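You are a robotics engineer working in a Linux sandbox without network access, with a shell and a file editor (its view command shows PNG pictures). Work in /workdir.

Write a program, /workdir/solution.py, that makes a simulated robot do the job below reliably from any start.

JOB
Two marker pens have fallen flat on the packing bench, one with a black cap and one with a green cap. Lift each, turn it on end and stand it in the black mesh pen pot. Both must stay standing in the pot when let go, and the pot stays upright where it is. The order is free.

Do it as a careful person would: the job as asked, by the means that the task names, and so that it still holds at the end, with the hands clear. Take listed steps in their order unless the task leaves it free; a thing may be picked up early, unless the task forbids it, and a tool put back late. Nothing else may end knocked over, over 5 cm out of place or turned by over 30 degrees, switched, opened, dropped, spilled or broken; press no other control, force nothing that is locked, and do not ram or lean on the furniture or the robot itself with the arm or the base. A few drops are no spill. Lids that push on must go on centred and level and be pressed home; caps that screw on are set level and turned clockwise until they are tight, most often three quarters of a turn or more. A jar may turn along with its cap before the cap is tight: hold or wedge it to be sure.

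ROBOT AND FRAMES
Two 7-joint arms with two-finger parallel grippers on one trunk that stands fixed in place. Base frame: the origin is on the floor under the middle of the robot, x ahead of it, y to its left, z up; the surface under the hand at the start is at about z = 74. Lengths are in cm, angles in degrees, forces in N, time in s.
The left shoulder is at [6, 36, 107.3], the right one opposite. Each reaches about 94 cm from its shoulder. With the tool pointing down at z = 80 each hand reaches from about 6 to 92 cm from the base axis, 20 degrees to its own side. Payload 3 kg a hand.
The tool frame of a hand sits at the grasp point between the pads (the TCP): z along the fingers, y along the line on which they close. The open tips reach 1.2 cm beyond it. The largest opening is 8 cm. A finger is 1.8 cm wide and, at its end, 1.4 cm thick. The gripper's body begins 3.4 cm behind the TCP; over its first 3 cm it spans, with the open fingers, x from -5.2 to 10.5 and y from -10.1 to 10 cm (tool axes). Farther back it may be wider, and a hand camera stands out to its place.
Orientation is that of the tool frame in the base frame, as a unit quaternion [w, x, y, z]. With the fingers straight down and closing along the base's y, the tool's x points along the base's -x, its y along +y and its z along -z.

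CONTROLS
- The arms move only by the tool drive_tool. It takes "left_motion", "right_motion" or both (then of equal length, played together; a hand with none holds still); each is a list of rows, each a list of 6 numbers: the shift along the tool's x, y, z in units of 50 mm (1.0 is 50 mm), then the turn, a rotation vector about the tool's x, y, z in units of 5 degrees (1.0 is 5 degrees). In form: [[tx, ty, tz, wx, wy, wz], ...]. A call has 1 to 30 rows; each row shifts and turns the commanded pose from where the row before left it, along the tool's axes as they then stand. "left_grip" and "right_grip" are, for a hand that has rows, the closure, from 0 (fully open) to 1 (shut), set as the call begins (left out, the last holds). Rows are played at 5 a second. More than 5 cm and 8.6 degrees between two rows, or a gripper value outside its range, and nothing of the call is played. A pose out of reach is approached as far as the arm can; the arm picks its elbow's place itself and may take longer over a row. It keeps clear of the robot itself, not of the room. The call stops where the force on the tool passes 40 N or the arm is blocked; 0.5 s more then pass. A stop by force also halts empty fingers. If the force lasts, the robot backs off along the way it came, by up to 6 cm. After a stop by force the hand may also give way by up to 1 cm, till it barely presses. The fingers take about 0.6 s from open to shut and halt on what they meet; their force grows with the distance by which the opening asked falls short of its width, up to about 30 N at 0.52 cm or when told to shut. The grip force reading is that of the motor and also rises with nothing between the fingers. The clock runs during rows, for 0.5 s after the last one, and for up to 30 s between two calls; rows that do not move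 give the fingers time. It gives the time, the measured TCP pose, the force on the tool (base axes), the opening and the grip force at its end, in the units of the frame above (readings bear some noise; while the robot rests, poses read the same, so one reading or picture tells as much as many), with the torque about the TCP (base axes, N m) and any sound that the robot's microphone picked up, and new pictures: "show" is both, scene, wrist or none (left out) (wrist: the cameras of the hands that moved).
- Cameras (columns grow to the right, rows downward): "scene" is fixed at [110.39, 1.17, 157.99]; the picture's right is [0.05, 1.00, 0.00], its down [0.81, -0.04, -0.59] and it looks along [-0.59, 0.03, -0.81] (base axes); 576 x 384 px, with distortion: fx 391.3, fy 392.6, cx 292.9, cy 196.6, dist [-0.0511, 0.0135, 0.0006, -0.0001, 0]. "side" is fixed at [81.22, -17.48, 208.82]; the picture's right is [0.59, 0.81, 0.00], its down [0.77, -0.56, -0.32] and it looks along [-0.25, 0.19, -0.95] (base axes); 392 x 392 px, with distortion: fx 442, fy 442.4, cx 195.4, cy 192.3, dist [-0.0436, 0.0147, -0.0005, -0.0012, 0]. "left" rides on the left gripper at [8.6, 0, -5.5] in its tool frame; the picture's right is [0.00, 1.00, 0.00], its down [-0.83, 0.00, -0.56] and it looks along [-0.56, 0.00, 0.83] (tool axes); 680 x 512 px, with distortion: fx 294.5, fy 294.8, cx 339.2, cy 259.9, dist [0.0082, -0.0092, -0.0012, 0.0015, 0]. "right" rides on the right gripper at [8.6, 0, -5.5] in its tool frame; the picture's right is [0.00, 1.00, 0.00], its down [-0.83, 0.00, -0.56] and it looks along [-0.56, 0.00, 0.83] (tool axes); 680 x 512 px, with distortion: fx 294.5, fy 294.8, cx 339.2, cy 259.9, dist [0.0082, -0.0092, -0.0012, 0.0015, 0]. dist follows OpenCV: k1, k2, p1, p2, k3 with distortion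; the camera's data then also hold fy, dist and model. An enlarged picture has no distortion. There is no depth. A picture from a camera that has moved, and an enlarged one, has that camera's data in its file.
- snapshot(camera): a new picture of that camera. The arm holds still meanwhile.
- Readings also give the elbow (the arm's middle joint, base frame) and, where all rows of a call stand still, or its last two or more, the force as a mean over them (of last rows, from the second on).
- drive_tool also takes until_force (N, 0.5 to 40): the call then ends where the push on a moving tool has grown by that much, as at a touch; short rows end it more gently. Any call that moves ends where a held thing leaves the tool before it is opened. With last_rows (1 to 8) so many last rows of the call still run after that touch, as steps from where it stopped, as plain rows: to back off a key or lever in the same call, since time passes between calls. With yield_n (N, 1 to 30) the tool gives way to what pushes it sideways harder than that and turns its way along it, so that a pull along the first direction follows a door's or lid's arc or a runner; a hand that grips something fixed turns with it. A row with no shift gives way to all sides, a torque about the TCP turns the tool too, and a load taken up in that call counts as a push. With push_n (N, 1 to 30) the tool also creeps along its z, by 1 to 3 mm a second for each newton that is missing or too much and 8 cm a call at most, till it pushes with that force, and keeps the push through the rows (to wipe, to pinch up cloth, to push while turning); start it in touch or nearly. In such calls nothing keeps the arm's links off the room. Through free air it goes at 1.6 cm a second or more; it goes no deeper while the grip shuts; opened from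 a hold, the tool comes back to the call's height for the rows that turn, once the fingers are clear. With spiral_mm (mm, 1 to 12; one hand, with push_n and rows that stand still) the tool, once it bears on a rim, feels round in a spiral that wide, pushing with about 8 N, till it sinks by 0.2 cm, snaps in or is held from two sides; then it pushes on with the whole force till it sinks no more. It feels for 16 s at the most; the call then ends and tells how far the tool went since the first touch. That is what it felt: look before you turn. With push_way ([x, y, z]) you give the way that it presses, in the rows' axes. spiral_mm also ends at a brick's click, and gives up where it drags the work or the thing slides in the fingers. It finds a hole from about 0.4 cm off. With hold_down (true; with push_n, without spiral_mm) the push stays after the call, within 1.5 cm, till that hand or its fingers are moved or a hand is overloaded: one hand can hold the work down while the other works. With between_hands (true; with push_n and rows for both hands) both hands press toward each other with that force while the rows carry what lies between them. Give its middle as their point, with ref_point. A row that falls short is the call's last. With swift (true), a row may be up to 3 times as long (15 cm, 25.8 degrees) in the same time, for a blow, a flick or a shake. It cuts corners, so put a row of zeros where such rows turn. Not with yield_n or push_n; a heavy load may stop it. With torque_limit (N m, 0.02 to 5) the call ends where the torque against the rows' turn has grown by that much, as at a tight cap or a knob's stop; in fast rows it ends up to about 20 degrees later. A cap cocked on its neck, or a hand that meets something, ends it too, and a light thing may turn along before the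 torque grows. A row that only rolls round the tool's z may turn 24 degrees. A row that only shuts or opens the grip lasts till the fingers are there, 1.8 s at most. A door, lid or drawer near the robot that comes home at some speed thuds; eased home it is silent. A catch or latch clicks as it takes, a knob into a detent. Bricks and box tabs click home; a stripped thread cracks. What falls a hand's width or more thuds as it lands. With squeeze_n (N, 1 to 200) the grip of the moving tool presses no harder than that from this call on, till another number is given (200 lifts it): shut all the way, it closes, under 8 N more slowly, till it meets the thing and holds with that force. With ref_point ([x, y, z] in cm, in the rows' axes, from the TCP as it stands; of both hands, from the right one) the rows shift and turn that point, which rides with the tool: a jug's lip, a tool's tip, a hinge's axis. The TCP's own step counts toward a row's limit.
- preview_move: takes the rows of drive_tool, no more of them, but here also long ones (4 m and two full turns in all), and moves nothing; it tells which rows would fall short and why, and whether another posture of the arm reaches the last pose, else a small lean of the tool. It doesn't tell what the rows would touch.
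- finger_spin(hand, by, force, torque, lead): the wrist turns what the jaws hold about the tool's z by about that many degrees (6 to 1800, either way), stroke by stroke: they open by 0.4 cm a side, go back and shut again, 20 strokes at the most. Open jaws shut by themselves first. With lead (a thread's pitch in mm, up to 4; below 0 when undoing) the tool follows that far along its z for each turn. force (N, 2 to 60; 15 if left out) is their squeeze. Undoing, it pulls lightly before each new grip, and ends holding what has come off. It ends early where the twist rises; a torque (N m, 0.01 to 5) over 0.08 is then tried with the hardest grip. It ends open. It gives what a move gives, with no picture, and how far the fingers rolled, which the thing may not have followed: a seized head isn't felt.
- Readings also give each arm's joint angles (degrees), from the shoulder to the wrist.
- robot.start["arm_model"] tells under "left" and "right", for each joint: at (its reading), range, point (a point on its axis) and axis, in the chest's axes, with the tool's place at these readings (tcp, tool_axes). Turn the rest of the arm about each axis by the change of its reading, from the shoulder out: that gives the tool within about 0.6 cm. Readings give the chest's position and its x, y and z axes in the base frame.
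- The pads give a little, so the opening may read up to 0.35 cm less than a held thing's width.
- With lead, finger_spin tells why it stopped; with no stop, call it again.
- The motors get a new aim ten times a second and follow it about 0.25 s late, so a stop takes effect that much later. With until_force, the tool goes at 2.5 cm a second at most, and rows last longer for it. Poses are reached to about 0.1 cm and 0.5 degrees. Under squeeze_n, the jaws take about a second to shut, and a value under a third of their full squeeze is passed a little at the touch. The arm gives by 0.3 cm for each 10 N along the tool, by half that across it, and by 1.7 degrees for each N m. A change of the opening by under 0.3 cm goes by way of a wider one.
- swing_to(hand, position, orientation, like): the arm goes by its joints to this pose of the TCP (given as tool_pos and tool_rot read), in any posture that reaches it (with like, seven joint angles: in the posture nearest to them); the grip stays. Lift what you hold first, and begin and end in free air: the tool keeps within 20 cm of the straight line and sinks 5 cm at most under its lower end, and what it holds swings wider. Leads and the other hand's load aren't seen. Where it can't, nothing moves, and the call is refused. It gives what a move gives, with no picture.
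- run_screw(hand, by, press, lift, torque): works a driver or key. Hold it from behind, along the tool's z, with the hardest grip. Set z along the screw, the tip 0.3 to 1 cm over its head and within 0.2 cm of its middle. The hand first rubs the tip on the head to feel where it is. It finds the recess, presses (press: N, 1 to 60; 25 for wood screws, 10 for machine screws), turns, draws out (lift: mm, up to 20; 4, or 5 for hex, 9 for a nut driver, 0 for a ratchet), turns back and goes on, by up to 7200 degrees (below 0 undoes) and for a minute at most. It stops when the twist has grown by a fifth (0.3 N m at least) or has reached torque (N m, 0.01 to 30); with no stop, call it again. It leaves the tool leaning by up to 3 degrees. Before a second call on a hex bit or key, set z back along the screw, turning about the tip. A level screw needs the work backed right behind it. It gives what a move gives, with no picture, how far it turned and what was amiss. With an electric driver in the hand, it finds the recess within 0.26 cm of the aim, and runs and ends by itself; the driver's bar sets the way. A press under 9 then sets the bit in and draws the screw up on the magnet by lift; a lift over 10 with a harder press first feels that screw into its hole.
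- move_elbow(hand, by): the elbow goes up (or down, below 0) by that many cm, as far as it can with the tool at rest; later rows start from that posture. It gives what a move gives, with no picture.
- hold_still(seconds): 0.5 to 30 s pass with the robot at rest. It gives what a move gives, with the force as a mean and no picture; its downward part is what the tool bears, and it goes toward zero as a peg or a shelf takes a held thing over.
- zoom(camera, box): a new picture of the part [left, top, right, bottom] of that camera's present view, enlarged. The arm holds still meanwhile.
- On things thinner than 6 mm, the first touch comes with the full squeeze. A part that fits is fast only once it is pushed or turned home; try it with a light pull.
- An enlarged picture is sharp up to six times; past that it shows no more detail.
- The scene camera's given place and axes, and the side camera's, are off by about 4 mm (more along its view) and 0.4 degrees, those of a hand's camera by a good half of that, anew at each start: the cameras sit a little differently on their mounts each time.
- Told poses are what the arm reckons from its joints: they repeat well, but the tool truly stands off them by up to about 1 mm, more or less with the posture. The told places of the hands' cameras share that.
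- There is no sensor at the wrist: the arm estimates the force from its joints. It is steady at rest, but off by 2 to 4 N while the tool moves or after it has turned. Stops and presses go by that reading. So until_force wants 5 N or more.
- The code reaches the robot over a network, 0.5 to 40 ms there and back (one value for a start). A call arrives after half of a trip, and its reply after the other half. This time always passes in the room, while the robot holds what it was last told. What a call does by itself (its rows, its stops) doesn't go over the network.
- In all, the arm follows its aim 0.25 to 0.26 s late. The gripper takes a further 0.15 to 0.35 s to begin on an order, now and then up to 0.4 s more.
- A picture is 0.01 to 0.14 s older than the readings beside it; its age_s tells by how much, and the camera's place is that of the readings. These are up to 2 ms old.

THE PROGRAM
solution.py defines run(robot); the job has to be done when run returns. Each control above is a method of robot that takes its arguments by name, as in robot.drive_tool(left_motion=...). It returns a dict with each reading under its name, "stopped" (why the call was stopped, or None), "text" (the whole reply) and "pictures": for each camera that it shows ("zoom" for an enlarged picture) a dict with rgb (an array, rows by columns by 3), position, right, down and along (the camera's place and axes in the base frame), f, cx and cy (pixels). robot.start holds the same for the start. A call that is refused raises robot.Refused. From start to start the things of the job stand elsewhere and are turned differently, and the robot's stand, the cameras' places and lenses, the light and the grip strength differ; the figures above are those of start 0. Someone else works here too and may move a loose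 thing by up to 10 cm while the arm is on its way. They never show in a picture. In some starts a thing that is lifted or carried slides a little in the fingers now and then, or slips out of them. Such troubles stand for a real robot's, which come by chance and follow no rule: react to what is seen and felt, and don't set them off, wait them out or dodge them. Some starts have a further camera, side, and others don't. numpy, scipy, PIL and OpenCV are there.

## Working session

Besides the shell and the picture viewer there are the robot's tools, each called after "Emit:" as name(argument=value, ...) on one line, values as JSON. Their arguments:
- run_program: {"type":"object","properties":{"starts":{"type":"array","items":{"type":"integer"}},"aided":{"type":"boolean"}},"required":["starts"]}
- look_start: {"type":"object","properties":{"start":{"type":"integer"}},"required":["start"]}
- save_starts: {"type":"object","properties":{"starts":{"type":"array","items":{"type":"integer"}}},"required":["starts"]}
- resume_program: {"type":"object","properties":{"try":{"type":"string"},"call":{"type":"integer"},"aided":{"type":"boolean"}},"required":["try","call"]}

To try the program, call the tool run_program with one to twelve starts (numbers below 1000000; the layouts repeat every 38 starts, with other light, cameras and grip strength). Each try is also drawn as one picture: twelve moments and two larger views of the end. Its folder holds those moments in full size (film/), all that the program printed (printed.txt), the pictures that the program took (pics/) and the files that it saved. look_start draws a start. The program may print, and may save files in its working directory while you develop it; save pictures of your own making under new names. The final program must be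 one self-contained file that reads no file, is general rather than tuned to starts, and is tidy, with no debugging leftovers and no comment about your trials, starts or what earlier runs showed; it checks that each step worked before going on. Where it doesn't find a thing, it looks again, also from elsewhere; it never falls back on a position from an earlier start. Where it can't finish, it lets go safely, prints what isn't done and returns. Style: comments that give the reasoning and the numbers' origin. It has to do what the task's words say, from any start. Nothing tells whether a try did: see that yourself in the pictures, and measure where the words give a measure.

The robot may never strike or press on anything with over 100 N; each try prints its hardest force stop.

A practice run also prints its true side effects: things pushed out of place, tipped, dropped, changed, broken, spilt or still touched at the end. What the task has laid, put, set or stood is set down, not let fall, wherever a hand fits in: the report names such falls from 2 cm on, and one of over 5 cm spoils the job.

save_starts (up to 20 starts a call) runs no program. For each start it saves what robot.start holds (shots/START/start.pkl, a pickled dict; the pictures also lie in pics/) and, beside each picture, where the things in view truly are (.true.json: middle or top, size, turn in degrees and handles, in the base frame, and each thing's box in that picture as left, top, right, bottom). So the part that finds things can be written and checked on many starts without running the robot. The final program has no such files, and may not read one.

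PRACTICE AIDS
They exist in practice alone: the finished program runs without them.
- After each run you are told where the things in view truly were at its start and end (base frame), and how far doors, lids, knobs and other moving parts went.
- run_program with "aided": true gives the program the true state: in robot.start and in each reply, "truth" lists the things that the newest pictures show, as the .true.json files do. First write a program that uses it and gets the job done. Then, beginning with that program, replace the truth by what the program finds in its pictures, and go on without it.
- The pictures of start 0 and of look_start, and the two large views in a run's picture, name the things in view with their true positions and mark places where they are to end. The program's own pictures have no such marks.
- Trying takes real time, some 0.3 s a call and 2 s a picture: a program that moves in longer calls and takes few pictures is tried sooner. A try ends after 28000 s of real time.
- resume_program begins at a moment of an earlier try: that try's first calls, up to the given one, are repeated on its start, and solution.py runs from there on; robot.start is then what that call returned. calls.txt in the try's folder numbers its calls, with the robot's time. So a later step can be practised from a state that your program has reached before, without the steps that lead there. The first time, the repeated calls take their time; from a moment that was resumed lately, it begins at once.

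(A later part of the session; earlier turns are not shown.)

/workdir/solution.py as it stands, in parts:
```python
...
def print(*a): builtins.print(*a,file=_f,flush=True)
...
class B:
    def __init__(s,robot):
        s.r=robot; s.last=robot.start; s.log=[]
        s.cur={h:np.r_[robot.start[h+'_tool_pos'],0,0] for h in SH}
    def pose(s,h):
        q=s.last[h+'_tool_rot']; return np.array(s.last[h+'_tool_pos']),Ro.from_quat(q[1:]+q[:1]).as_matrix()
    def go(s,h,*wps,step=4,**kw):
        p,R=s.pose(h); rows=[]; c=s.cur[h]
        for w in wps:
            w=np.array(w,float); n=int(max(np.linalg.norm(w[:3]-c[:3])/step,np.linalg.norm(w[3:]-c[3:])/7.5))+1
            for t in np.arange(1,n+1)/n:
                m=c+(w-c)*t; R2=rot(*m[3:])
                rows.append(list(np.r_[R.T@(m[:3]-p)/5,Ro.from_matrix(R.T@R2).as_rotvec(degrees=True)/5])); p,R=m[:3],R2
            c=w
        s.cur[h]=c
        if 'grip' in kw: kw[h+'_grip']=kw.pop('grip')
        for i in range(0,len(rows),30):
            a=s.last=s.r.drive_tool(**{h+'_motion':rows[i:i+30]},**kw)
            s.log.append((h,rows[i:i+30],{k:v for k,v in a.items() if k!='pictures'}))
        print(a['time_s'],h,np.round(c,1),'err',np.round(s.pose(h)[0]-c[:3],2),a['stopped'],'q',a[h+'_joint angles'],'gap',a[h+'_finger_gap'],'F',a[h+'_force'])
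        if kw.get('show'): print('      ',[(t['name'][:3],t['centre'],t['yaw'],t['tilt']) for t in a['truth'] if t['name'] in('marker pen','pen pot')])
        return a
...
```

```bash
cd /workdir; mkdir -p dev/src; cat > dev/src/a_head.py <<'E'
"""Stand two fallen marker pens in the mesh pen pot.

A pen is gripped near one end with the hand leaning back from it. Tipping the
hand through a right angle then turns the pen on end, with the fingers high
enough on it to set it on the pot's floor, and with both pen and pot in view of
the hand's camera. A pen that no arm can take straight to the pot in that way
is first laid down in a better place. Every step is checked by sight; after a
miss or a drop the pen is looked for afresh.

Lengths are in cm and angles in degrees, in the base frame unless said otherwise.
"""
from collections import namedtuple
from functools import cached_property
from itertools import product

import cv2
import numpy as np
from scipy.spatial import cKDTree
from scipy.spatial.transform import Rotation

# ---------------------------------------------------------------- the things

BENCH = 74.0                    # height of the bench top, as given

# The markers' and the pot's sizes, measured in enlarged pictures. Places on a
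# pen count from its middle towards the cap.
PEN_HALF = 6.75
PLUG_END = -5.95                # a short coloured plug, then the white barrel
CAP_START = 1.75
BARREL_R, CAP_R = 0.83, 0.9
POT_R, POT_INNER_R = 4.0, 3.7
POT_FLOOR, POT_RIM = BENCH + 0.4, BENCH + 9.8
RIM_BAND = 0.6                  # height of the solid band round the mouth

COLOURS = ("black", "green")
UP = np.array([0.0, 0.0, 1.0])


# ------------------------------------------------------------------ geometry

def norm(v):
    return np.sqrt(np.einsum("...i,...i", v, v))


def unit(v):
    return v / np.maximum(norm(v), 1e-9)[..., None]


def wrap(angle):
    return (angle + 180.0) % 360.0 - 180.0


def heading(yaw, rise=0.0):
    """Unit vector(s) at a compass angle, raised by an angle from the level."""
    yaw, rise = np.broadcast_arrays(np.radians(yaw), np.radians(rise))
    return np.stack([np.cos(yaw) * np.cos(rise), np.sin(yaw) * np.cos(rise), np.sin(rise)], -1)


def bearing(v):
    return np.degrees(np.arctan2(v[..., 1], v[..., 0]))


def grid(*axes):
    """Every combination of the given values, one to a row."""
    return np.stack(np.meshgrid(*axes, indexing="ij"), -1).reshape(-1, len(axes)).astype(float)


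def at_height(v, z):
    """A point or pose with another z."""
    return np.r_[v[:2], z, v[3:]]


# A pose is [x, y, z, yaw, pitch, roll]. With all angles zero the fingers point
# down and the camera looks ahead; pitch swings the fingers towards the yaw's
# heading. The yaw is not wrapped, so it also tells how the wrist is wound.
FINGERS_DOWN = np.diag([-1.0, 1.0, -1.0])


def axes_of(pose):
    angles = np.asarray(pose)[..., 3:] * [1, -1, 1]
    return Rotation.from_euler("ZYX", angles, degrees=True).as_matrix() @ FINGERS_DOWN


def pose_of(position, axes, near_yaw):
    yaw, pitch, roll = Rotation.from_matrix(axes @ FINGERS_DOWN).as_euler("ZYX", degrees=True)
    return np.r_[position, near_yaw + wrap(yaw - near_yaw), -pitch, roll]


class Pen(namedtuple("Pen", "middle axis")):
    """Where a pen is; the axis points to the cap."""

    def at(self, along):
        return self.middle + np.multiply.outer(along, self.axis)

    def ends(self):
        """The lower end and the upper end."""
        return sorted(self.at([-PEN_HALF, PEN_HALF]), key=lambda end: end[2])

    def distance(self, points):
        """From the points to the pen's surface."""
        offset = points - self.middle
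        along = offset @ self.axis
        beyond = np.abs(along) - PEN_HALF
        beside = norm(offset - along[..., None] * self.axis) - CAP_R
        return np.where(beyond > 0, np.hypot(beyond, np.maximum(beside, 0)), beside)

    def in_tool(self, pose):
        axes = axes_of(pose)
        return Pen((self.middle - pose[:3]) @ axes, self.axis @ axes)

    def in_base(self, pose):
        axes = axes_of(pose)
        return Pen(pose[:3] + axes @ self.middle, axes @ self.axis)


E
cat > dev/src/d_arm.py <<'E'
# ------------------------------------------------------------------ the arms

class Setback(Exception):
    """A step did not work; the job goes on from a fresh look."""


class Arm:
    """One arm: what it can reach, and moves that tell whether they arrived."""

    ROW_CM, ROW_DEG = 4.8, 8.4      # just inside a row's limits of 5 cm and 8.6 degrees
    MAX_GAP = 8.0

    def __init__(self, robot, name):
        self.robot, self.name = robot, name
        self.side = 1 if name == "left" else -1
        self.readings = robot.start
        model = robot.start["arm_model"][name]
        chest, chest_axes = np.array(robot.start["chest position"]), np.array(robot.start["chest axes"])
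        self.rest, self.limits = np.array(model["at"]), np.array(model["range"])
        self.joint_points = chest + np.array(model["point"]) @ chest_axes
        self.joint_axes = unit(np.array(model["axis"]) @ chest_axes)
        self.shoulder = self.joint_points[0]
        self.rest_tcp, self.rest_axes = self.pose[:3], axes_of(self.pose)

    def reading(self, what):
        return np.array(self.readings[f"{self.name}_{what}"], float)

    @property
    def gap(self):
        return float(self.reading("finger_gap"))

    @property
    def pose(self):
        q = self.reading("joint angles")
        wound = self.side * (q[6] + q[4] - q[2] - q[0])     # the four rolling joints add up to about the yaw
        axes = Rotation.from_quat(np.roll(self.reading("tool_rot"), -1)).as_matrix()
        return pose_of(self.reading("tool_pos"), axes, wound)

    def outward(self, point):
        return bearing(point[..., :3] - self.shoulder)

    def span(self, point):
        return norm(point[..., :2] - self.shoulder[:2])

    def middle_yaw(self, point):
        """The yaw at which the last joint is in the middle of its range."""
        return self.outward(point) + self.side * self.limits[6].mean()

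    def forward(self, q):
        """TCP, tool axes, and each joint's point and axis, for rows of joint angles."""
        turn, shift = np.tile(np.eye(3), (len(q), 1, 1)), np.zeros((len(q), 3))
        points, axes = [], []
        for point, axis, angle in zip(self.joint_points, self.joint_axes, np.radians(q - self.rest).T):
            points.append(turn @ point + shift)
            axes.append(turn @ axis)
            turn = turn @ Rotation.from_rotvec(angle[:, None] * axis).as_matrix()
            shift = points[-1] - turn @ point
        return turn @ self.rest_tcp + shift, turn @ self.rest_axes, np.stack(points, 1), np.stack(axes, 1)

    def solve(self, poses):
        """Elbow-up joint angles for each pose, and the degrees to spare at the
        tightest joint (below 0: out of reach). Damped least squares."""
        poses = np.atleast_2d(poses)
        goal = axes_of(poses)
        low, high = self.limits.T.copy()
        low[3] = 30.0                       # the elbow is stretched straight at 27
        low[2], high[2] = -75.0, 75.0       # rolled farther, the elbow sinks towards the bench
        outward = self.outward(poses)
        q = np.tile([0.0, 25.0, 0.0, 105.0, 0.0, 50.0, 0.0], (len(poses), 1))
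        q[:, 0], q[:, 6] = -self.side * outward, self.side * (poses[:, 3] - outward)
        lever = 30.0                        # cm that weigh as much as a radian
        for step in range(30):
            q = np.clip(q, low, high)
            tcp, axes, points, joint_axes = self.forward(q)
            error = np.c_[(poses[:, :3] - tcp) / lever, Rotation.from_matrix(goal @ axes.mT).as_rotvec()]
            jacobian = np.concatenate([np.cross(joint_axes, tcp[:, None] - points) / lever, joint_axes], 2).mT
            # The spare freedom eases joints away from their stops; the last steps only converge.
            ease = np.maximum(low + 25 - q, 0) - np.maximum(q - high + 25, 0)
            ease = np.radians(ease)[..., None] * (0.3 if step < 22 else 0.0)
            gram = jacobian @ jacobian.mT + 0.003 * np.eye(6)
            change = np.degrees(ease + jacobian.mT @ np.linalg.solve(gram, error[..., None] - jacobian @ ease))[..., 0]
            q += change / np.maximum(np.abs(change).max(1, keepdims=True) / 20, 1)
        spare = np.minimum(q - low, high - q).min(1)
        return q, np.where(norm(error) < 0.004, spare, -1.0)

    @staticmethod
    def between(start, goal, cm=ROW_CM, degrees=ROW_DEG):
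        """Even steps from one pose (left out) to another."""
        fine = Rotation.from_matrix(axes_of(np.linspace(start, goal, 21)))
        turn = 20 * np.degrees((fine[1:] * fine[:-1].inv()).magnitude().max())
        steps = int(max(norm(goal[:3] - start[:3]) / cm, turn / degrees)) + 1
        return list(np.linspace(start, goal, steps + 1)[1:])

    def rows(self, waypoints, cm=ROW_CM, degrees=ROW_DEG):
        """drive_tool's rows (units of 5 cm and 5 degrees, in the tool's axes) through the waypoints."""
        path = [self.pose]
        for waypoint in waypoints:
            path += self.between(path[-1], waypoint, cm, degrees)
        path = np.array(path)
        axes = axes_of(path)
        shifts = np.einsum("nij,ni->nj", axes[:-1], np.diff(path[:, :3], axis=0))
        turns = Rotation.from_matrix(axes[:-1].mT @ axes[1:]).as_rotvec(degrees=True)
        return (np.c_[shifts, turns] / 5).tolist()

    def can_follow(self, waypoints):
        """The robot's own word on reach and on meeting itself, from the present posture."""
        try:
            reply = self.robot.preview_move(**{f"{self.name}_motion": self.rows(waypoints, 40.0, 50.0)})
        except self.robot.Refused:
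            return False
        return "fall short" not in reply["text"]

    def drive(self, rows, gap=None, **options):
        """Play rows; returns why they were stopped, or None."""
        if gap is not None:
            options[f"{self.name}_grip"] = float(np.clip(1 - gap / self.MAX_GAP, 0, 1))
        for first in range(0, len(rows), 30):
            self.readings = self.robot.drive_tool(**{f"{self.name}_motion": rows[first:first + 30]}, **options)
            if self.readings["stopped"]:
                break
        return self.readings["stopped"]

    def is_at(self, pose, within):
        return norm(self.pose[:3] - pose[:3]) < within and norm(self.pose[3:] - pose[3:]) < 5 * within

    def move(self, *waypoints, cm=ROW_CM, within=0.6, **options):
        stopped = self.drive(self.rows(waypoints, cm), **options)
        if not self.is_at(waypoints[-1], within):
            raise Setback(stopped or f"the {self.name} hand fell short")

    def set_gap(self, gap):
        self.drive([[0.0] * 6], gap)

    def rise(self, z):
        """Straight up, as far as the arm goes."""
        if self.pose[2] < z - 1:
            self.drive(self.rows([at_height(self.pose, z)]))

    def swing(self, pose):
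        """Take the empty hand to a high pose, in a fresh elbow-up posture."""
        self.rise(SWING_Z)
        orientation = np.roll(Rotation.from_matrix(axes_of(pose)).as_quat(), 1)
        try:
            self.readings = self.robot.swing_to(hand=self.name, position=pose[:3].tolist(),
                                                orientation=orientation.tolist(), like=self.solve(pose)[0][0].tolist())
        except self.robot.Refused:
            self.drive(self.rows([pose]))


E
cat dev/src/a_head.py dev/src/d_arm.py > solution.py; cat >> solution.py <<'E'
SWING_Z=101
import pickle
def viewpoints(arm,point):
    yaw=arm.outward(point); span=arm.span(point)
    back=max(4.0,span-70)
    pitch=np.degrees(np.arctan2(back+8.6,33))-24
    c=at_height(point,101)-back*heading(yaw)
    return [np.r_[c+a*heading(yaw)+b*heading(yaw+90),yaw,pitch,0] for a,b in ((-6,-1),(2,-6),(3,5),(0,0))]
def run(robot):
    arms=[Arm(robot,n) for n in('left','right')]
    out=[]; f=open('log.txt','w')
    for t in robot.start['truth']:
        if t['name'] not in('marker pen','pot of pens'): continue
        p=np.array(t.get('centre',t.get('top')))
        arm,other=sorted(arms,key=lambda a:a.span(p))
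        park=np.array([40,other.side*48,104,0,0,0.])
        if not other.is_at(park,1): other.swing(park)
        V=viewpoints(arm,p); pics=[]
        for i,v in enumerate(V):
            if i==0: arm.swing(v); print(arm.solve(v),arm.reading('joint angles'),file=f)
            else: arm.drive(arm.rows([v]))
            r=robot.snapshot(camera=arm.name)
            pics.append((r['pictures'][arm.name],arm.pose,arm.gap))
            print(arm.readings['time_s'],np.round(arm.pose-v,2),file=f)
        out.append((t,r['truth'],pics))
    pickle.dump(out,open('survey.pkl','wb')); f.close()
E
```

```text
(no output)
```

Emit:
run_program(starts=[7,13,16,18,3,14,2,9], aided=true)

```text
start 7: the program ran to its end; ended at 21 s after 26 calls; force stops 0; side effects: none; picture: runs/006_start7/film.png
truly, at the start (base frame, cm): marker pen middle [56.4, 39.8, 74.9], turned -19.0 degrees; pot of pens top [78.2, 25.0, 74.4], turned -68.0 degrees; marker pen middle [85.3, -20.7, 74.9], turned 66.0 degrees; pen pot middle [78.2, 25.0, 78.9], turned -68.0 degrees
truly, at the end (base frame, cm): marker pen middle [56.4, 39.8, 74.9], turned -19.0 degrees; pot of pens top [78.2, 25.0, 74.4], turned -68.0 degrees; marker pen middle [85.3, -20.7, 74.9], turned 66.0 degrees; parcel scale middle [86.7, -44.5, 77.0], turned -90.0 degrees; tare button middle [70.5, -52.0, 77.7], slid to -0.0 (shut 0.0, open 0.3)
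truly, parts that move: tare button slides from 0 (shut) to 3 (open) mm: -0 at the start, -0 to -0 on the way, -0 at the end; small box lid turns from 0 (shut) to 125 (open) degrees: -0 at the start, -0 to -0 on the way, -0 at the end

start 13: the program ran to its end; ended at 19 s after 27 calls; force stops 0; side effects: none; picture: runs/006_start13/film.png
truly, at the start (base frame, cm): marker pen middle [70.0, 5.9, 74.9], turned 15.0 degrees; pot of pens top [86.7, -19.1, 74.4], turned 87.0 degrees; marker pen middle [57.7, -56.5, 74.9], turned 72.0 degrees; pen pot middle [86.7, -19.1, 78.9], turned 87.0 degrees; small box lid middle [70.9, 41.5, 79.5], turned to -0.0 degrees (shut 0.0, open 125.0); tare button middle [65.5, -57.0, 77.7], slid to -0.0 (shut 0.0, open 0.3); small box middle [73.0, 41.4, 77.5], turned -92.0 degrees
truly, at the end (base frame, cm): marker pen middle [70.0, 5.9, 74.9], turned 15.0 degrees; pot of pens top [86.7, -19.1, 74.4], turned 87.0 degrees; marker pen middle [57.7, -56.5, 74.9], turned 72.0 degrees; tare button middle [65.5, -57.0, 77.7], slid to -0.0 (shut 0.0, open 0.3); parcel scale middle [81.8, -49.5, 77.0], turned -90.0 degrees; small box lid middle [70.9, 41.5, 79.5], turned to -0.0 degrees (shut 0.0, open 125.0); relay box middle [69.0, 59.9, 76.0], turned -82.0 degrees; small box middle [73.0, 41.4, 77.5], turned -92.0 degrees
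truly, parts that move: small box lid turns from 0 (shut) to 125 (open) degrees: -0 at the start, -0 to -0 on the way, -0 at the end; tare button slides from 0 (shut) to 3 (open) mm: -0 at the start, -0 to -0 on the way, -0 at the end

start 16: the program ran to its end; ended at 23 s after 26 calls; force stops 0; side effects: none; picture: runs/006_start16/film.png
truly, at the start (base frame, cm): marker pen middle [68.5, 40.3, 74.9], turned -139.0 degrees; pot of pens top [76.4, 23.9, 74.4], turned -123.0 degrees; marker pen middle [83.8, -19.6, 74.9], turned 177.0 degrees; pen pot middle [76.4, 23.9, 78.9], turned -123.0 degrees; small box lid middle [75.9, 57.6, 79.5], turned to -0.0 degrees (shut 0.0, open 125.0); small box middle [78.1, 57.5, 77.5], turned -92.0 degrees
truly, at the end (base frame, cm): marker pen middle [68.5, 40.3, 74.9], turned -139.0 degrees; pot of pens top [76.4, 23.9, 74.4], turned -123.0 degrees; marker pen middle [83.8, -19.6, 74.9], turned 177.0 degrees; parcel scale middle [86.7, -49.5, 77.0], turned -90.0 degrees; tare button middle [70.5, -57.0, 77.7], slid to -0.0 (shut 0.0, open 0.3); small box lid middle [75.9, 57.6, 79.5], turned to -0.0 degrees (shut 0.0, open 125.0)
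truly, parts that move: small box lid turns from 0 (shut) to 125 (open) degrees: -0 at the start, -0 to -0 on the way, -0 at the end; tare button slides from 0 (shut) to 3 (open) mm: -0 at the start, -0 to -0 on the way, -0 at the end

start 18: the program ran to its end; ended at 20 s after 27 calls; force stops 0; side effects: none; picture: runs/006_start18/film.png
truly, at the start (base frame, cm): marker pen middle [65.7, 23.7, 74.9], turned 67.0 degrees; pot of pens top [75.0, -15.2, 74.4], turned 78.0 degrees; marker pen middle [64.7, -28.5, 74.9], turned -10.0 degrees; pen pot middle [75.0, -15.2, 78.9], turned 78.0 degrees
truly, at the end (base frame, cm): marker pen middle [65.7, 23.7, 74.9], turned 67.0 degrees; pot of pens top [75.0, -15.2, 74.4], turned 78.0 degrees; marker pen middle [64.7, -28.5, 74.9], turned -10.0 degrees; pen pot middle [75.0, -15.2, 78.9], turned 78.0 degrees; tare button middle [65.5, -57.0, 77.7], slid to -0.0 (shut 0.0, open 0.3); parcel scale middle [81.8, -49.5, 77.0], turned -90.0 degrees; small box lid middle [70.9, 57.6, 79.5], turned to -0.0 degrees (shut 0.0, open 125.0); small box middle [73.0, 57.5, 77.5], turned -92.0 degrees
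truly, parts that move: tare button slides from 0 (shut) to 3 (open) mm: -0 at the start, -0 to -0 on the way, -0 at the end; small box lid turns from 0 (shut) to 125 (open) degrees: -0 at the start, -0 to -0 on the way, -0 at the end

start 3: the program ran to its end; ended at 20 s after 26 calls; force stops 0; side effects: none; picture: runs/006_start3/film.png
truly, at the start (base frame, cm): marker pen middle [72.3, -17.8, 74.9], turned -82.0 degrees; pot of pens top [82.1, -30.1, 74.4], turned 165.0 degrees; marker pen middle [54.8, -43.2, 74.9], turned -135.0 degrees; tare button middle [70.5, -62.0, 77.7], slid to -0.0 (shut 0.0, open 0.3); small box lid middle [75.9, 34.7, 79.5], turned to -0.0 degrees (shut 0.0, open 125.0); small box middle [78.0, 34.6, 77.5], turned -92.0 degrees; pen pot middle [82.1, -30.1, 78.9], turned 165.0 degrees
truly, at the end (base frame, cm): marker pen middle [72.3, -17.8, 74.9], turned -82.0 degrees; pot of pens top [82.1, -30.1, 74.4], turned 165.0 degrees; marker pen middle [54.8, -43.2, 74.9], turned -135.0 degrees; tare button middle [70.5, -62.0, 77.7], slid to -0.0 (shut 0.0, open 0.3); pen pot middle [82.1, -30.1, 78.9], turned 165.0 degrees
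truly, parts that move: tare button slides from 0 (shut) to 3 (open) mm: -0 at the start, -0 to -0 on the way, -0 at the end; small box lid turns from 0 (shut) to 125 (open) degrees: -0 at the start, -0 to -0 on the way, -0 at the end

start 14: the program ran to its end; ended at 22 s after 27 calls; force stops 0; side effects: none; picture: runs/006_start14/film.png
truly, at the start (base frame, cm): marker pen middle [40.5, 23.9, 74.9], turned 104.0 degrees; pot of pens top [84.2, -21.4, 74.4], turned 8.0 degrees; marker pen middle [69.4, -19.2, 74.9], turned -155.0 degrees; tare button middle [65.5, -62.0, 77.7], slid to -0.0 (shut 0.0, open 0.3); pen pot middle [84.2, -21.4, 78.9], turned 8.0 degrees; parcel scale middle [81.7, -54.5, 77.0], turned -90.0 degrees
truly, at the end (base frame, cm): marker pen middle [40.5, 23.9, 74.9], turned 104.0 degrees; pot of pens top [84.2, -21.4, 74.4], turned 8.0 degrees; marker pen middle [69.4, -19.2, 74.9], turned -155.0 degrees; pen pot middle [84.2, -21.4, 78.9], turned 8.0 degrees; small box lid middle [70.9, 52.6, 79.5], turned to -0.0 degrees (shut 0.0, open 125.0); small box middle [73.1, 52.5, 77.5], turned -92.0 degrees
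truly, parts that move: tare button slides from 0 (shut) to 3 (open) mm: -0 at the start, -0 to -0 on the way, -0 at the end; small box lid turns from 0 (shut) to 125 (open) degrees: -0 at the start, -0 to -0 on the way, -0 at the end

start 2: the program ran to its end; ended at 23 s after 28 calls; force stops 0; side effects: none; picture: runs/006_start2/film.png
truly, at the start (base frame, cm): marker pen middle [74.9, 36.5, 74.9], turned 40.0 degrees; pot of pens top [86.9, -8.9, 74.4], turned 50.0 degrees; marker pen middle [51.0, -7.1, 74.9], turned -17.0 degrees; pen pot middle [86.9, -8.9, 78.9], turned 50.0 degrees; parcel scale middle [81.8, -49.5, 77.0], turned -90.0 degrees; relay box middle [69.0, 76.0, 76.0], turned -82.0 degrees; small box lid middle [70.9, 57.6, 79.5], turned to -0.0 degrees (shut 0.0, open 125.0)
truly, at the end (base frame, cm): marker pen middle [74.9, 36.5, 74.9], turned 40.0 degrees; pot of pens top [86.9, -8.9, 74.4], turned 50.0 degrees; marker pen middle [51.0, -7.1, 74.9], turned -17.0 degrees; small box lid middle [70.9, 57.6, 79.5], turned to -0.0 degrees (shut 0.0, open 125.0); small box middle [73.0, 57.5, 77.5], turned -92.0 degrees
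truly, parts that move: small box lid turns from 0 (shut) to 125 (open) degrees: -0 at the start, -0 to -0 on the way, -0 at the end; tare button slides from 0 (shut) to 3 (open) mm: -0 at the start, -0 to -0 on the way, -0 at the end; belt speed dial turns from 0 (shut) to 90 (open) degrees: 45 at the start, 45 to 45 on the way, 45 at the end; emergency stop slides from 0 (shut) to 8 (open) mm: 0 at the start, 0 to 0 on the way, 0 at the end

start 9: the program ran to its end; ended at 18 s after 26 calls; force stops 0; side effects: none; picture: runs/006_start9/film.png
truly, at the start (base frame, cm): marker pen middle [46.6, 7.4, 74.9], turned 155.0 degrees; pot of pens top [85.6, 6.8, 74.4], turned -71.0 degrees; marker pen middle [52.6, -24.0, 74.9], turned 4.0 degrees; tare button middle [65.5, -32.0, 77.7], slid to -0.0 (shut 0.0, open 0.3); pen pot middle [85.6, 6.8, 78.9], turned -71.0 degrees
truly, at the end (base frame, cm): marker pen middle [46.6, 7.4, 74.9], turned 155.0 degrees; pot of pens top [85.6, 6.8, 74.4], turned -71.0 degrees; marker pen middle [52.6, -24.0, 74.9], turned 4.0 degrees; tare button middle [65.5, -32.0, 77.7], slid to -0.0 (shut 0.0, open 0.3); parcel scale middle [81.7, -24.5, 77.0], turned -90.0 degrees; small box lid middle [70.9, 66.0, 79.5], turned to -0.0 degrees (shut 0.0, open 125.0)
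truly, parts that move: tare button slides from 0 (shut) to 3 (open) mm: -0 at the start, -0 to -0 on the way, -0 at the end; small box lid turns from 0 (shut) to 125 (open) degrees: -0 at the start, -0 to -0 on the way, -0 at the end
```

```bash
cd /workdir; head -6 runs/006_start2/log.txt | cut -c1-250; cat > dev/src/b_view.py <<'E'
# ------------------------------------------------------------------ pictures

class View:
    """A picture with its camera; what it shows is read off at points in space."""

    def __init__(self, picture, hidden_by=()):
        self.rgb = np.asarray(picture["rgb"], np.float32) / 255
        self.position = np.array(picture["position"], float)
        self.axes = np.array([picture["right"], picture["down"], picture["along"]], float)
        self.focal = picture["f"], picture.get("fy", picture["f"])
        self.centre = picture["cx"], picture["cy"]
        self.distortion = [float(k) for k in picture.get("dist", np.zeros(5))]
        # Red and blue alone make the green cap as dark as the black one.
        self.grey = (self.rgb[..., 0] + self.rgb[..., 2]) / 2
        self.open = np.ones_like(self.grey)
        for solid in hidden_by:
            cv2.fillConvexPoly(self.open, cv2.convexHull(self.project(solid).astype(np.int32)), 0)
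        self._slopes = {}

    def project(self, points):
        local = ((points - self.position).reshape(-1, 3) @ self.axes.T).astype(np.float32)
        depth = np.maximum(local[:, 2], 1e-3)
        # Clipping keeps the lens polynomial from folding far points back into the picture.
        x, y = np.clip(local[:, 0] / depth, -1.5, 1.5), np.clip(local[:, 1] / depth, -1.5, 1.5)
        k1, k2, p1, p2, k3 = self.distortion
        r2 = x * x + y * y
        stretch = 1 + r2 * (k1 + r2 * (k2 + r2 * k3)) + 2 * (p1 * y + p2 * x)
        pixels = np.stack([(x * stretch + p2 * r2) * self.focal[0] + self.centre[0],
                           (y * stretch + p1 * r2) * self.focal[1] + self.centre[1]], -1)
        return pixels.astype(np.float32).reshape(*np.shape(points)[:-1], 2)

    @staticmethod
    def sample(image, pixels):
        """The image's channels at pixels of any shape; zero outside the picture."""
        count, width = pixels.size // 2, 4096       # OpenCV takes at most 32767 rows or columns
        padded = np.zeros(((count // width + 1) * width, 2), np.float32)
        padded[:count] = pixels.reshape(-1, 2)
        values = cv2.remap(image, padded.reshape(-1, width, 2), None, cv2.INTER_LINEAR)
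        return values.reshape(len(padded), -1)[:count].reshape(*pixels.shape[:-1], values.size // len(padded))

    def shows(self, points):
        return self.sample(self.open, self.project(points))[..., 0] > 0.99

    @cached_property
    def _tones(self):
        # Logarithms turn shade and colour cast into offsets, which drop out of differences.
        light = np.log(cv2.GaussianBlur(self.grey, (0, 0), 0.6) + 0.04)
        green = np.log(cv2.GaussianBlur(self.rgb[..., 1], (0, 0), 0.6) + 0.04) - light
        return np.dstack([light, green, self.open])

    def tones(self, points):
        """Lightness and greenness at the points, and whether each is in sight."""
        light, green, seen = np.moveaxis(self.sample(self._tones, self.project(points)), -1, 0)
        return light, green, seen > 0.99

    def edges(self, points, tangents, outwards, blur):
        """How steeply the picture brightens outwards across an outline, less
        its slope along the outline, so that grain and mesh count for nothing."""
        if blur not in self._slopes:
            smooth = cv2.GaussianBlur(self.grey, (0, 0), blur)
            level = cv2.GaussianBlur(self.grey, (0, 0), 3 * blur + 3) + 0.1
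            self._slopes[blur] = np.dstack(np.gradient(smooth)[::-1]) * (self.open * (blur + 1) / level)[..., None]
        pixels = self.project(points)
        along = unit(self.project(points + 0.05 * tangents) - pixels)
        across = along[..., ::-1] * np.float32([1, -1])
        across *= np.sign(((self.project(points + 0.05 * outwards) - pixels) * across).sum(-1, keepdims=True))
        slope = self.sample(self._slopes[blur], pixels)
        rise = (slope * across).sum(-1)
        return np.sign(rise) * np.maximum(np.abs(rise) - np.abs((slope * along).sum(-1)), 0)


def mean_where(values, seen):
    return (values * seen).sum(-1) / np.maximum(seen.sum(-1), 1e-6)


def climb(score, start, spread, rounds=6, count=160):
    """Cross-entropy search: draw around the best so far, keep the best eighth, repeat."""
    random = np.random.default_rng(0)
    best, shape = np.array(start, float), np.diag(np.square(spread))
    for _ in range(rounds):
        trials = np.r_[[best], random.multivariate_normal(best, shape, count)]
        elite = trials[np.argsort(-score(trials))[:count // 8]]
        shape = 0.1 * shape + 0.9 * (elite - best).T @ (elite - best) / len(elite)
        best = np.average(elite, axis=0, weights=np.arange(len(elite), 0, -1) ** 2)
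    return best


SURVEY_R = 24.0     # a survey maps this far round its middle: half a pen, the hand, and some to spare


def edge_points(views, middle):
    """Places in space of the sharp edges round a point, by stereo between views
    of one hand's camera. Each edge in the last view gets the height at which
    all other views show the same edge."""
    cell = 0.15                                             # about one pixel on the bench
    ticks = np.arange(-SURVEY_R - 4, SURVEY_R + 4, cell)
    plan = (grid(ticks, ticks, [0]) + at_height(middle, BENCH)).reshape(len(ticks), len(ticks), 3)
    slopes = []
    for view in views:
        light, _, seen = view.tones(plan)
        seen = cv2.erode(seen.astype(np.uint8), np.ones((9, 9), np.uint8))
        slopes.append(np.dstack(np.gradient(cv2.GaussianBlur(light, (0, 0), 1.0))) * seen[..., None])

    def local(a, b):
        return cv2.blur(a[..., 0] * b[..., 0] + a[..., 1] * b[..., 1], (7, 7))

    eye, own = views[-1].position, slopes[-1]
    own_energy = local(own, own)
    heights = BENCH + np.arange(-1.2, 15.0, 0.4)
    matches = np.ones((len(heights), *own_energy.shape), np.float32)
    for view, slope in zip(views[:-1], slopes[:-1]):
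        for match, z in zip(matches, heights):
            # The cameras are level with each other, so parallax is a plain shift.
            shift = (eye - view.position) * (z - BENCH) / (eye[2] - z) / cell
            other = cv2.warpAffine(slope, np.array([[1, 0, -shift[1]], [0, 1, -shift[0]]]), match.shape)
            np.minimum(match, 2 * local(own, other) / (own_energy + local(other, other) + 1e-9), out=match)
    keep = (matches.max(0) > 0.8) & (norm(own) > 0.025)     # grain and soft shadows slope less
    z = heights[matches.argmax(0)[keep]]
    points = eye + (plan[keep] - eye) * ((eye[2] - z) / (eye[2] - BENCH))[:, None]
    # Stray matches stand alone, while a true edge has dozens of points to the centimetre.
    points = points[cKDTree(points).query_ball_point(points, 1.0, return_length=True) >= 18]
    return np.unique(np.round(points / 0.4), axis=0) * 0.4


E
cat > dev/lib.py <<'E'
import glob,os
_d=os.path.dirname(__file__)
exec(compile(''.join(open(f).read() for f in sorted(glob.glob(_d+'/src/*.py'))),'/workdir/dev/all.py','exec'))
open(_d+'/all.py','w').write(''.join(open(f).read() for f in sorted(glob.glob(_d+'/src/*.py'))))
import pickle,time,json,sys
np.set_printoptions(precision=2,suppress=True,linewidth=200)
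def montage(ims,n,out='/workdir/dev/m1.png'):
    ims=list(ims)
    while len(ims)%n: ims.append(ims[0]*0)
    cv2.imwrite(out,np.vstack([np.hstack(ims[k:k+n]) for k in range(0,len(ims),n)]))
def bgr(v): return np.ascontiguousarray((v.rgb[...,::-1]*255).astype('uint8'))
def load_pic(path):
    d=json.load(open(path[:-4]+'.json')); d['rgb']=cv2.imread(path)[...,::-1]; return d
E
cat > dev/src/e_hand.py <<'E'
# ------------------------------------------------------------ the hand's bulk

def box(low, high):
    """Points at most 1 cm apart over the faces of a box."""
    points = grid(*(np.linspace(a, b, int(np.ceil(b - a)) + 1) for a, b in zip(low, high)))
    return points[(np.isclose(points, low) | np.isclose(points, high)).any(1)]


# In tool axes, from the robot's description and from pictures of the hand.
PALM = box([-2.0, -10.2, -10.4], [2.0, 10.2, -3.4])
HAND = np.concatenate([
    PALM,
    box([-5.3, -1.6, -8.3], [-3.0, 1.6, -4.5]),                             # block on the palm's back
    box([-4.5, -4.5, -17.0], [4.5, 4.5, -11.0]),                            # wrist
    box([-1.3] * 3, [1.3] * 3) @ Rotation.from_euler("y", 34, degrees=True).as_matrix() + [9.3, 0, -6.6],   # camera
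    np.linspace([2.5, 0, -9.0], [8.0, 0, -6.7], 7),                         # its stalk
])
TIP_Z, TIP_HALF_WIDTH = 1.2, 0.9


def fingers(gap):
    """The two fingers: each a tip 1.4 thick on a shank that bows outwards."""
    one = np.r_[box([-TIP_HALF_WIDTH, 0, -0.7], [TIP_HALF_WIDTH, 1.4, TIP_Z]), box([-1.0, 1.4, -3.4], [1.0, 2.7, -2.0])]
    one[:, 1] += gap / 2
    return one, one * [1, -1, 1]


def placed(points, pose):
    return points @ axes_of(pose).T + pose[:3]


def hand_view(picture, pose, gap):
    """A hand camera's picture, with the hand's own parts left out. They are
    widened by 0.4 cm, for the camera's mounting error."""
    slack = 0.4 * grid([-1, 1], [-1, 1], [-1, 1])[:, None]
    return View(picture, [placed((part + slack).reshape(-1, 3), pose) for part in (*fingers(gap), PALM[PALM[:, 2] > -5])])


E
cat > dev/t_stereo.py <<'E'
from lib import *
ims=[]
for s in (7,13,16,18,3,14,2,9):
    for t,truth,pics in pickle.load(open(f'/workdir/runs/006_start{s}/survey.pkl','rb')):
        p=np.array(t.get('centre',t.get('top')))
        V=[hand_view(*x) for x in pics]
        t0=time.time(); P=edge_points(V,p); dt=time.time()-t0
        im=bgr(V[-1]); im[V[-1].open<1]//=2
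        for u,z in zip(V[-1].project(P),P[:,2]-74):
            col=(255,128,0) if z<1 else (255,255,0) if z<2.5 else (0,255,0) if z<4.6 else (0,255,255) if z<6.5 else (0,0,255) if z<8 else (255,0,255)
            cv2.circle(im,tuple(int(k) for k in u),2,col,-1)
        cv2.putText(im,f'{s} {dt:.2f}s {len(P)}',(5,30),0,1,(0,0,255),2)
        ims.append(cv2.resize(im,(400,300),interpolation=cv2.INTER_AREA))
montage(ims[1:21],5)
E
cd dev; python3 t_stereo.py
```

```text
(array([[ 5.40835719e-01,  1.20700086e+01, -5.91679336e-04,
         1.11441625e+02,  7.93866973e-03,  5.95528704e+01,
         9.43677461e-01]]), array([62.55837458])) [ -3.3  11.9   3.8 111.7  -0.7  59.4   1.2]
6.6 [-0.04  0.11 -0.01 -0.07  0.12 -0.11]
8.3 [ 0.08 -0.06 -0.05  0.05 -0.22  0.24]
9.5 [-0.06 -0.04  0.09 -0.2   0.01 -0.34]
```

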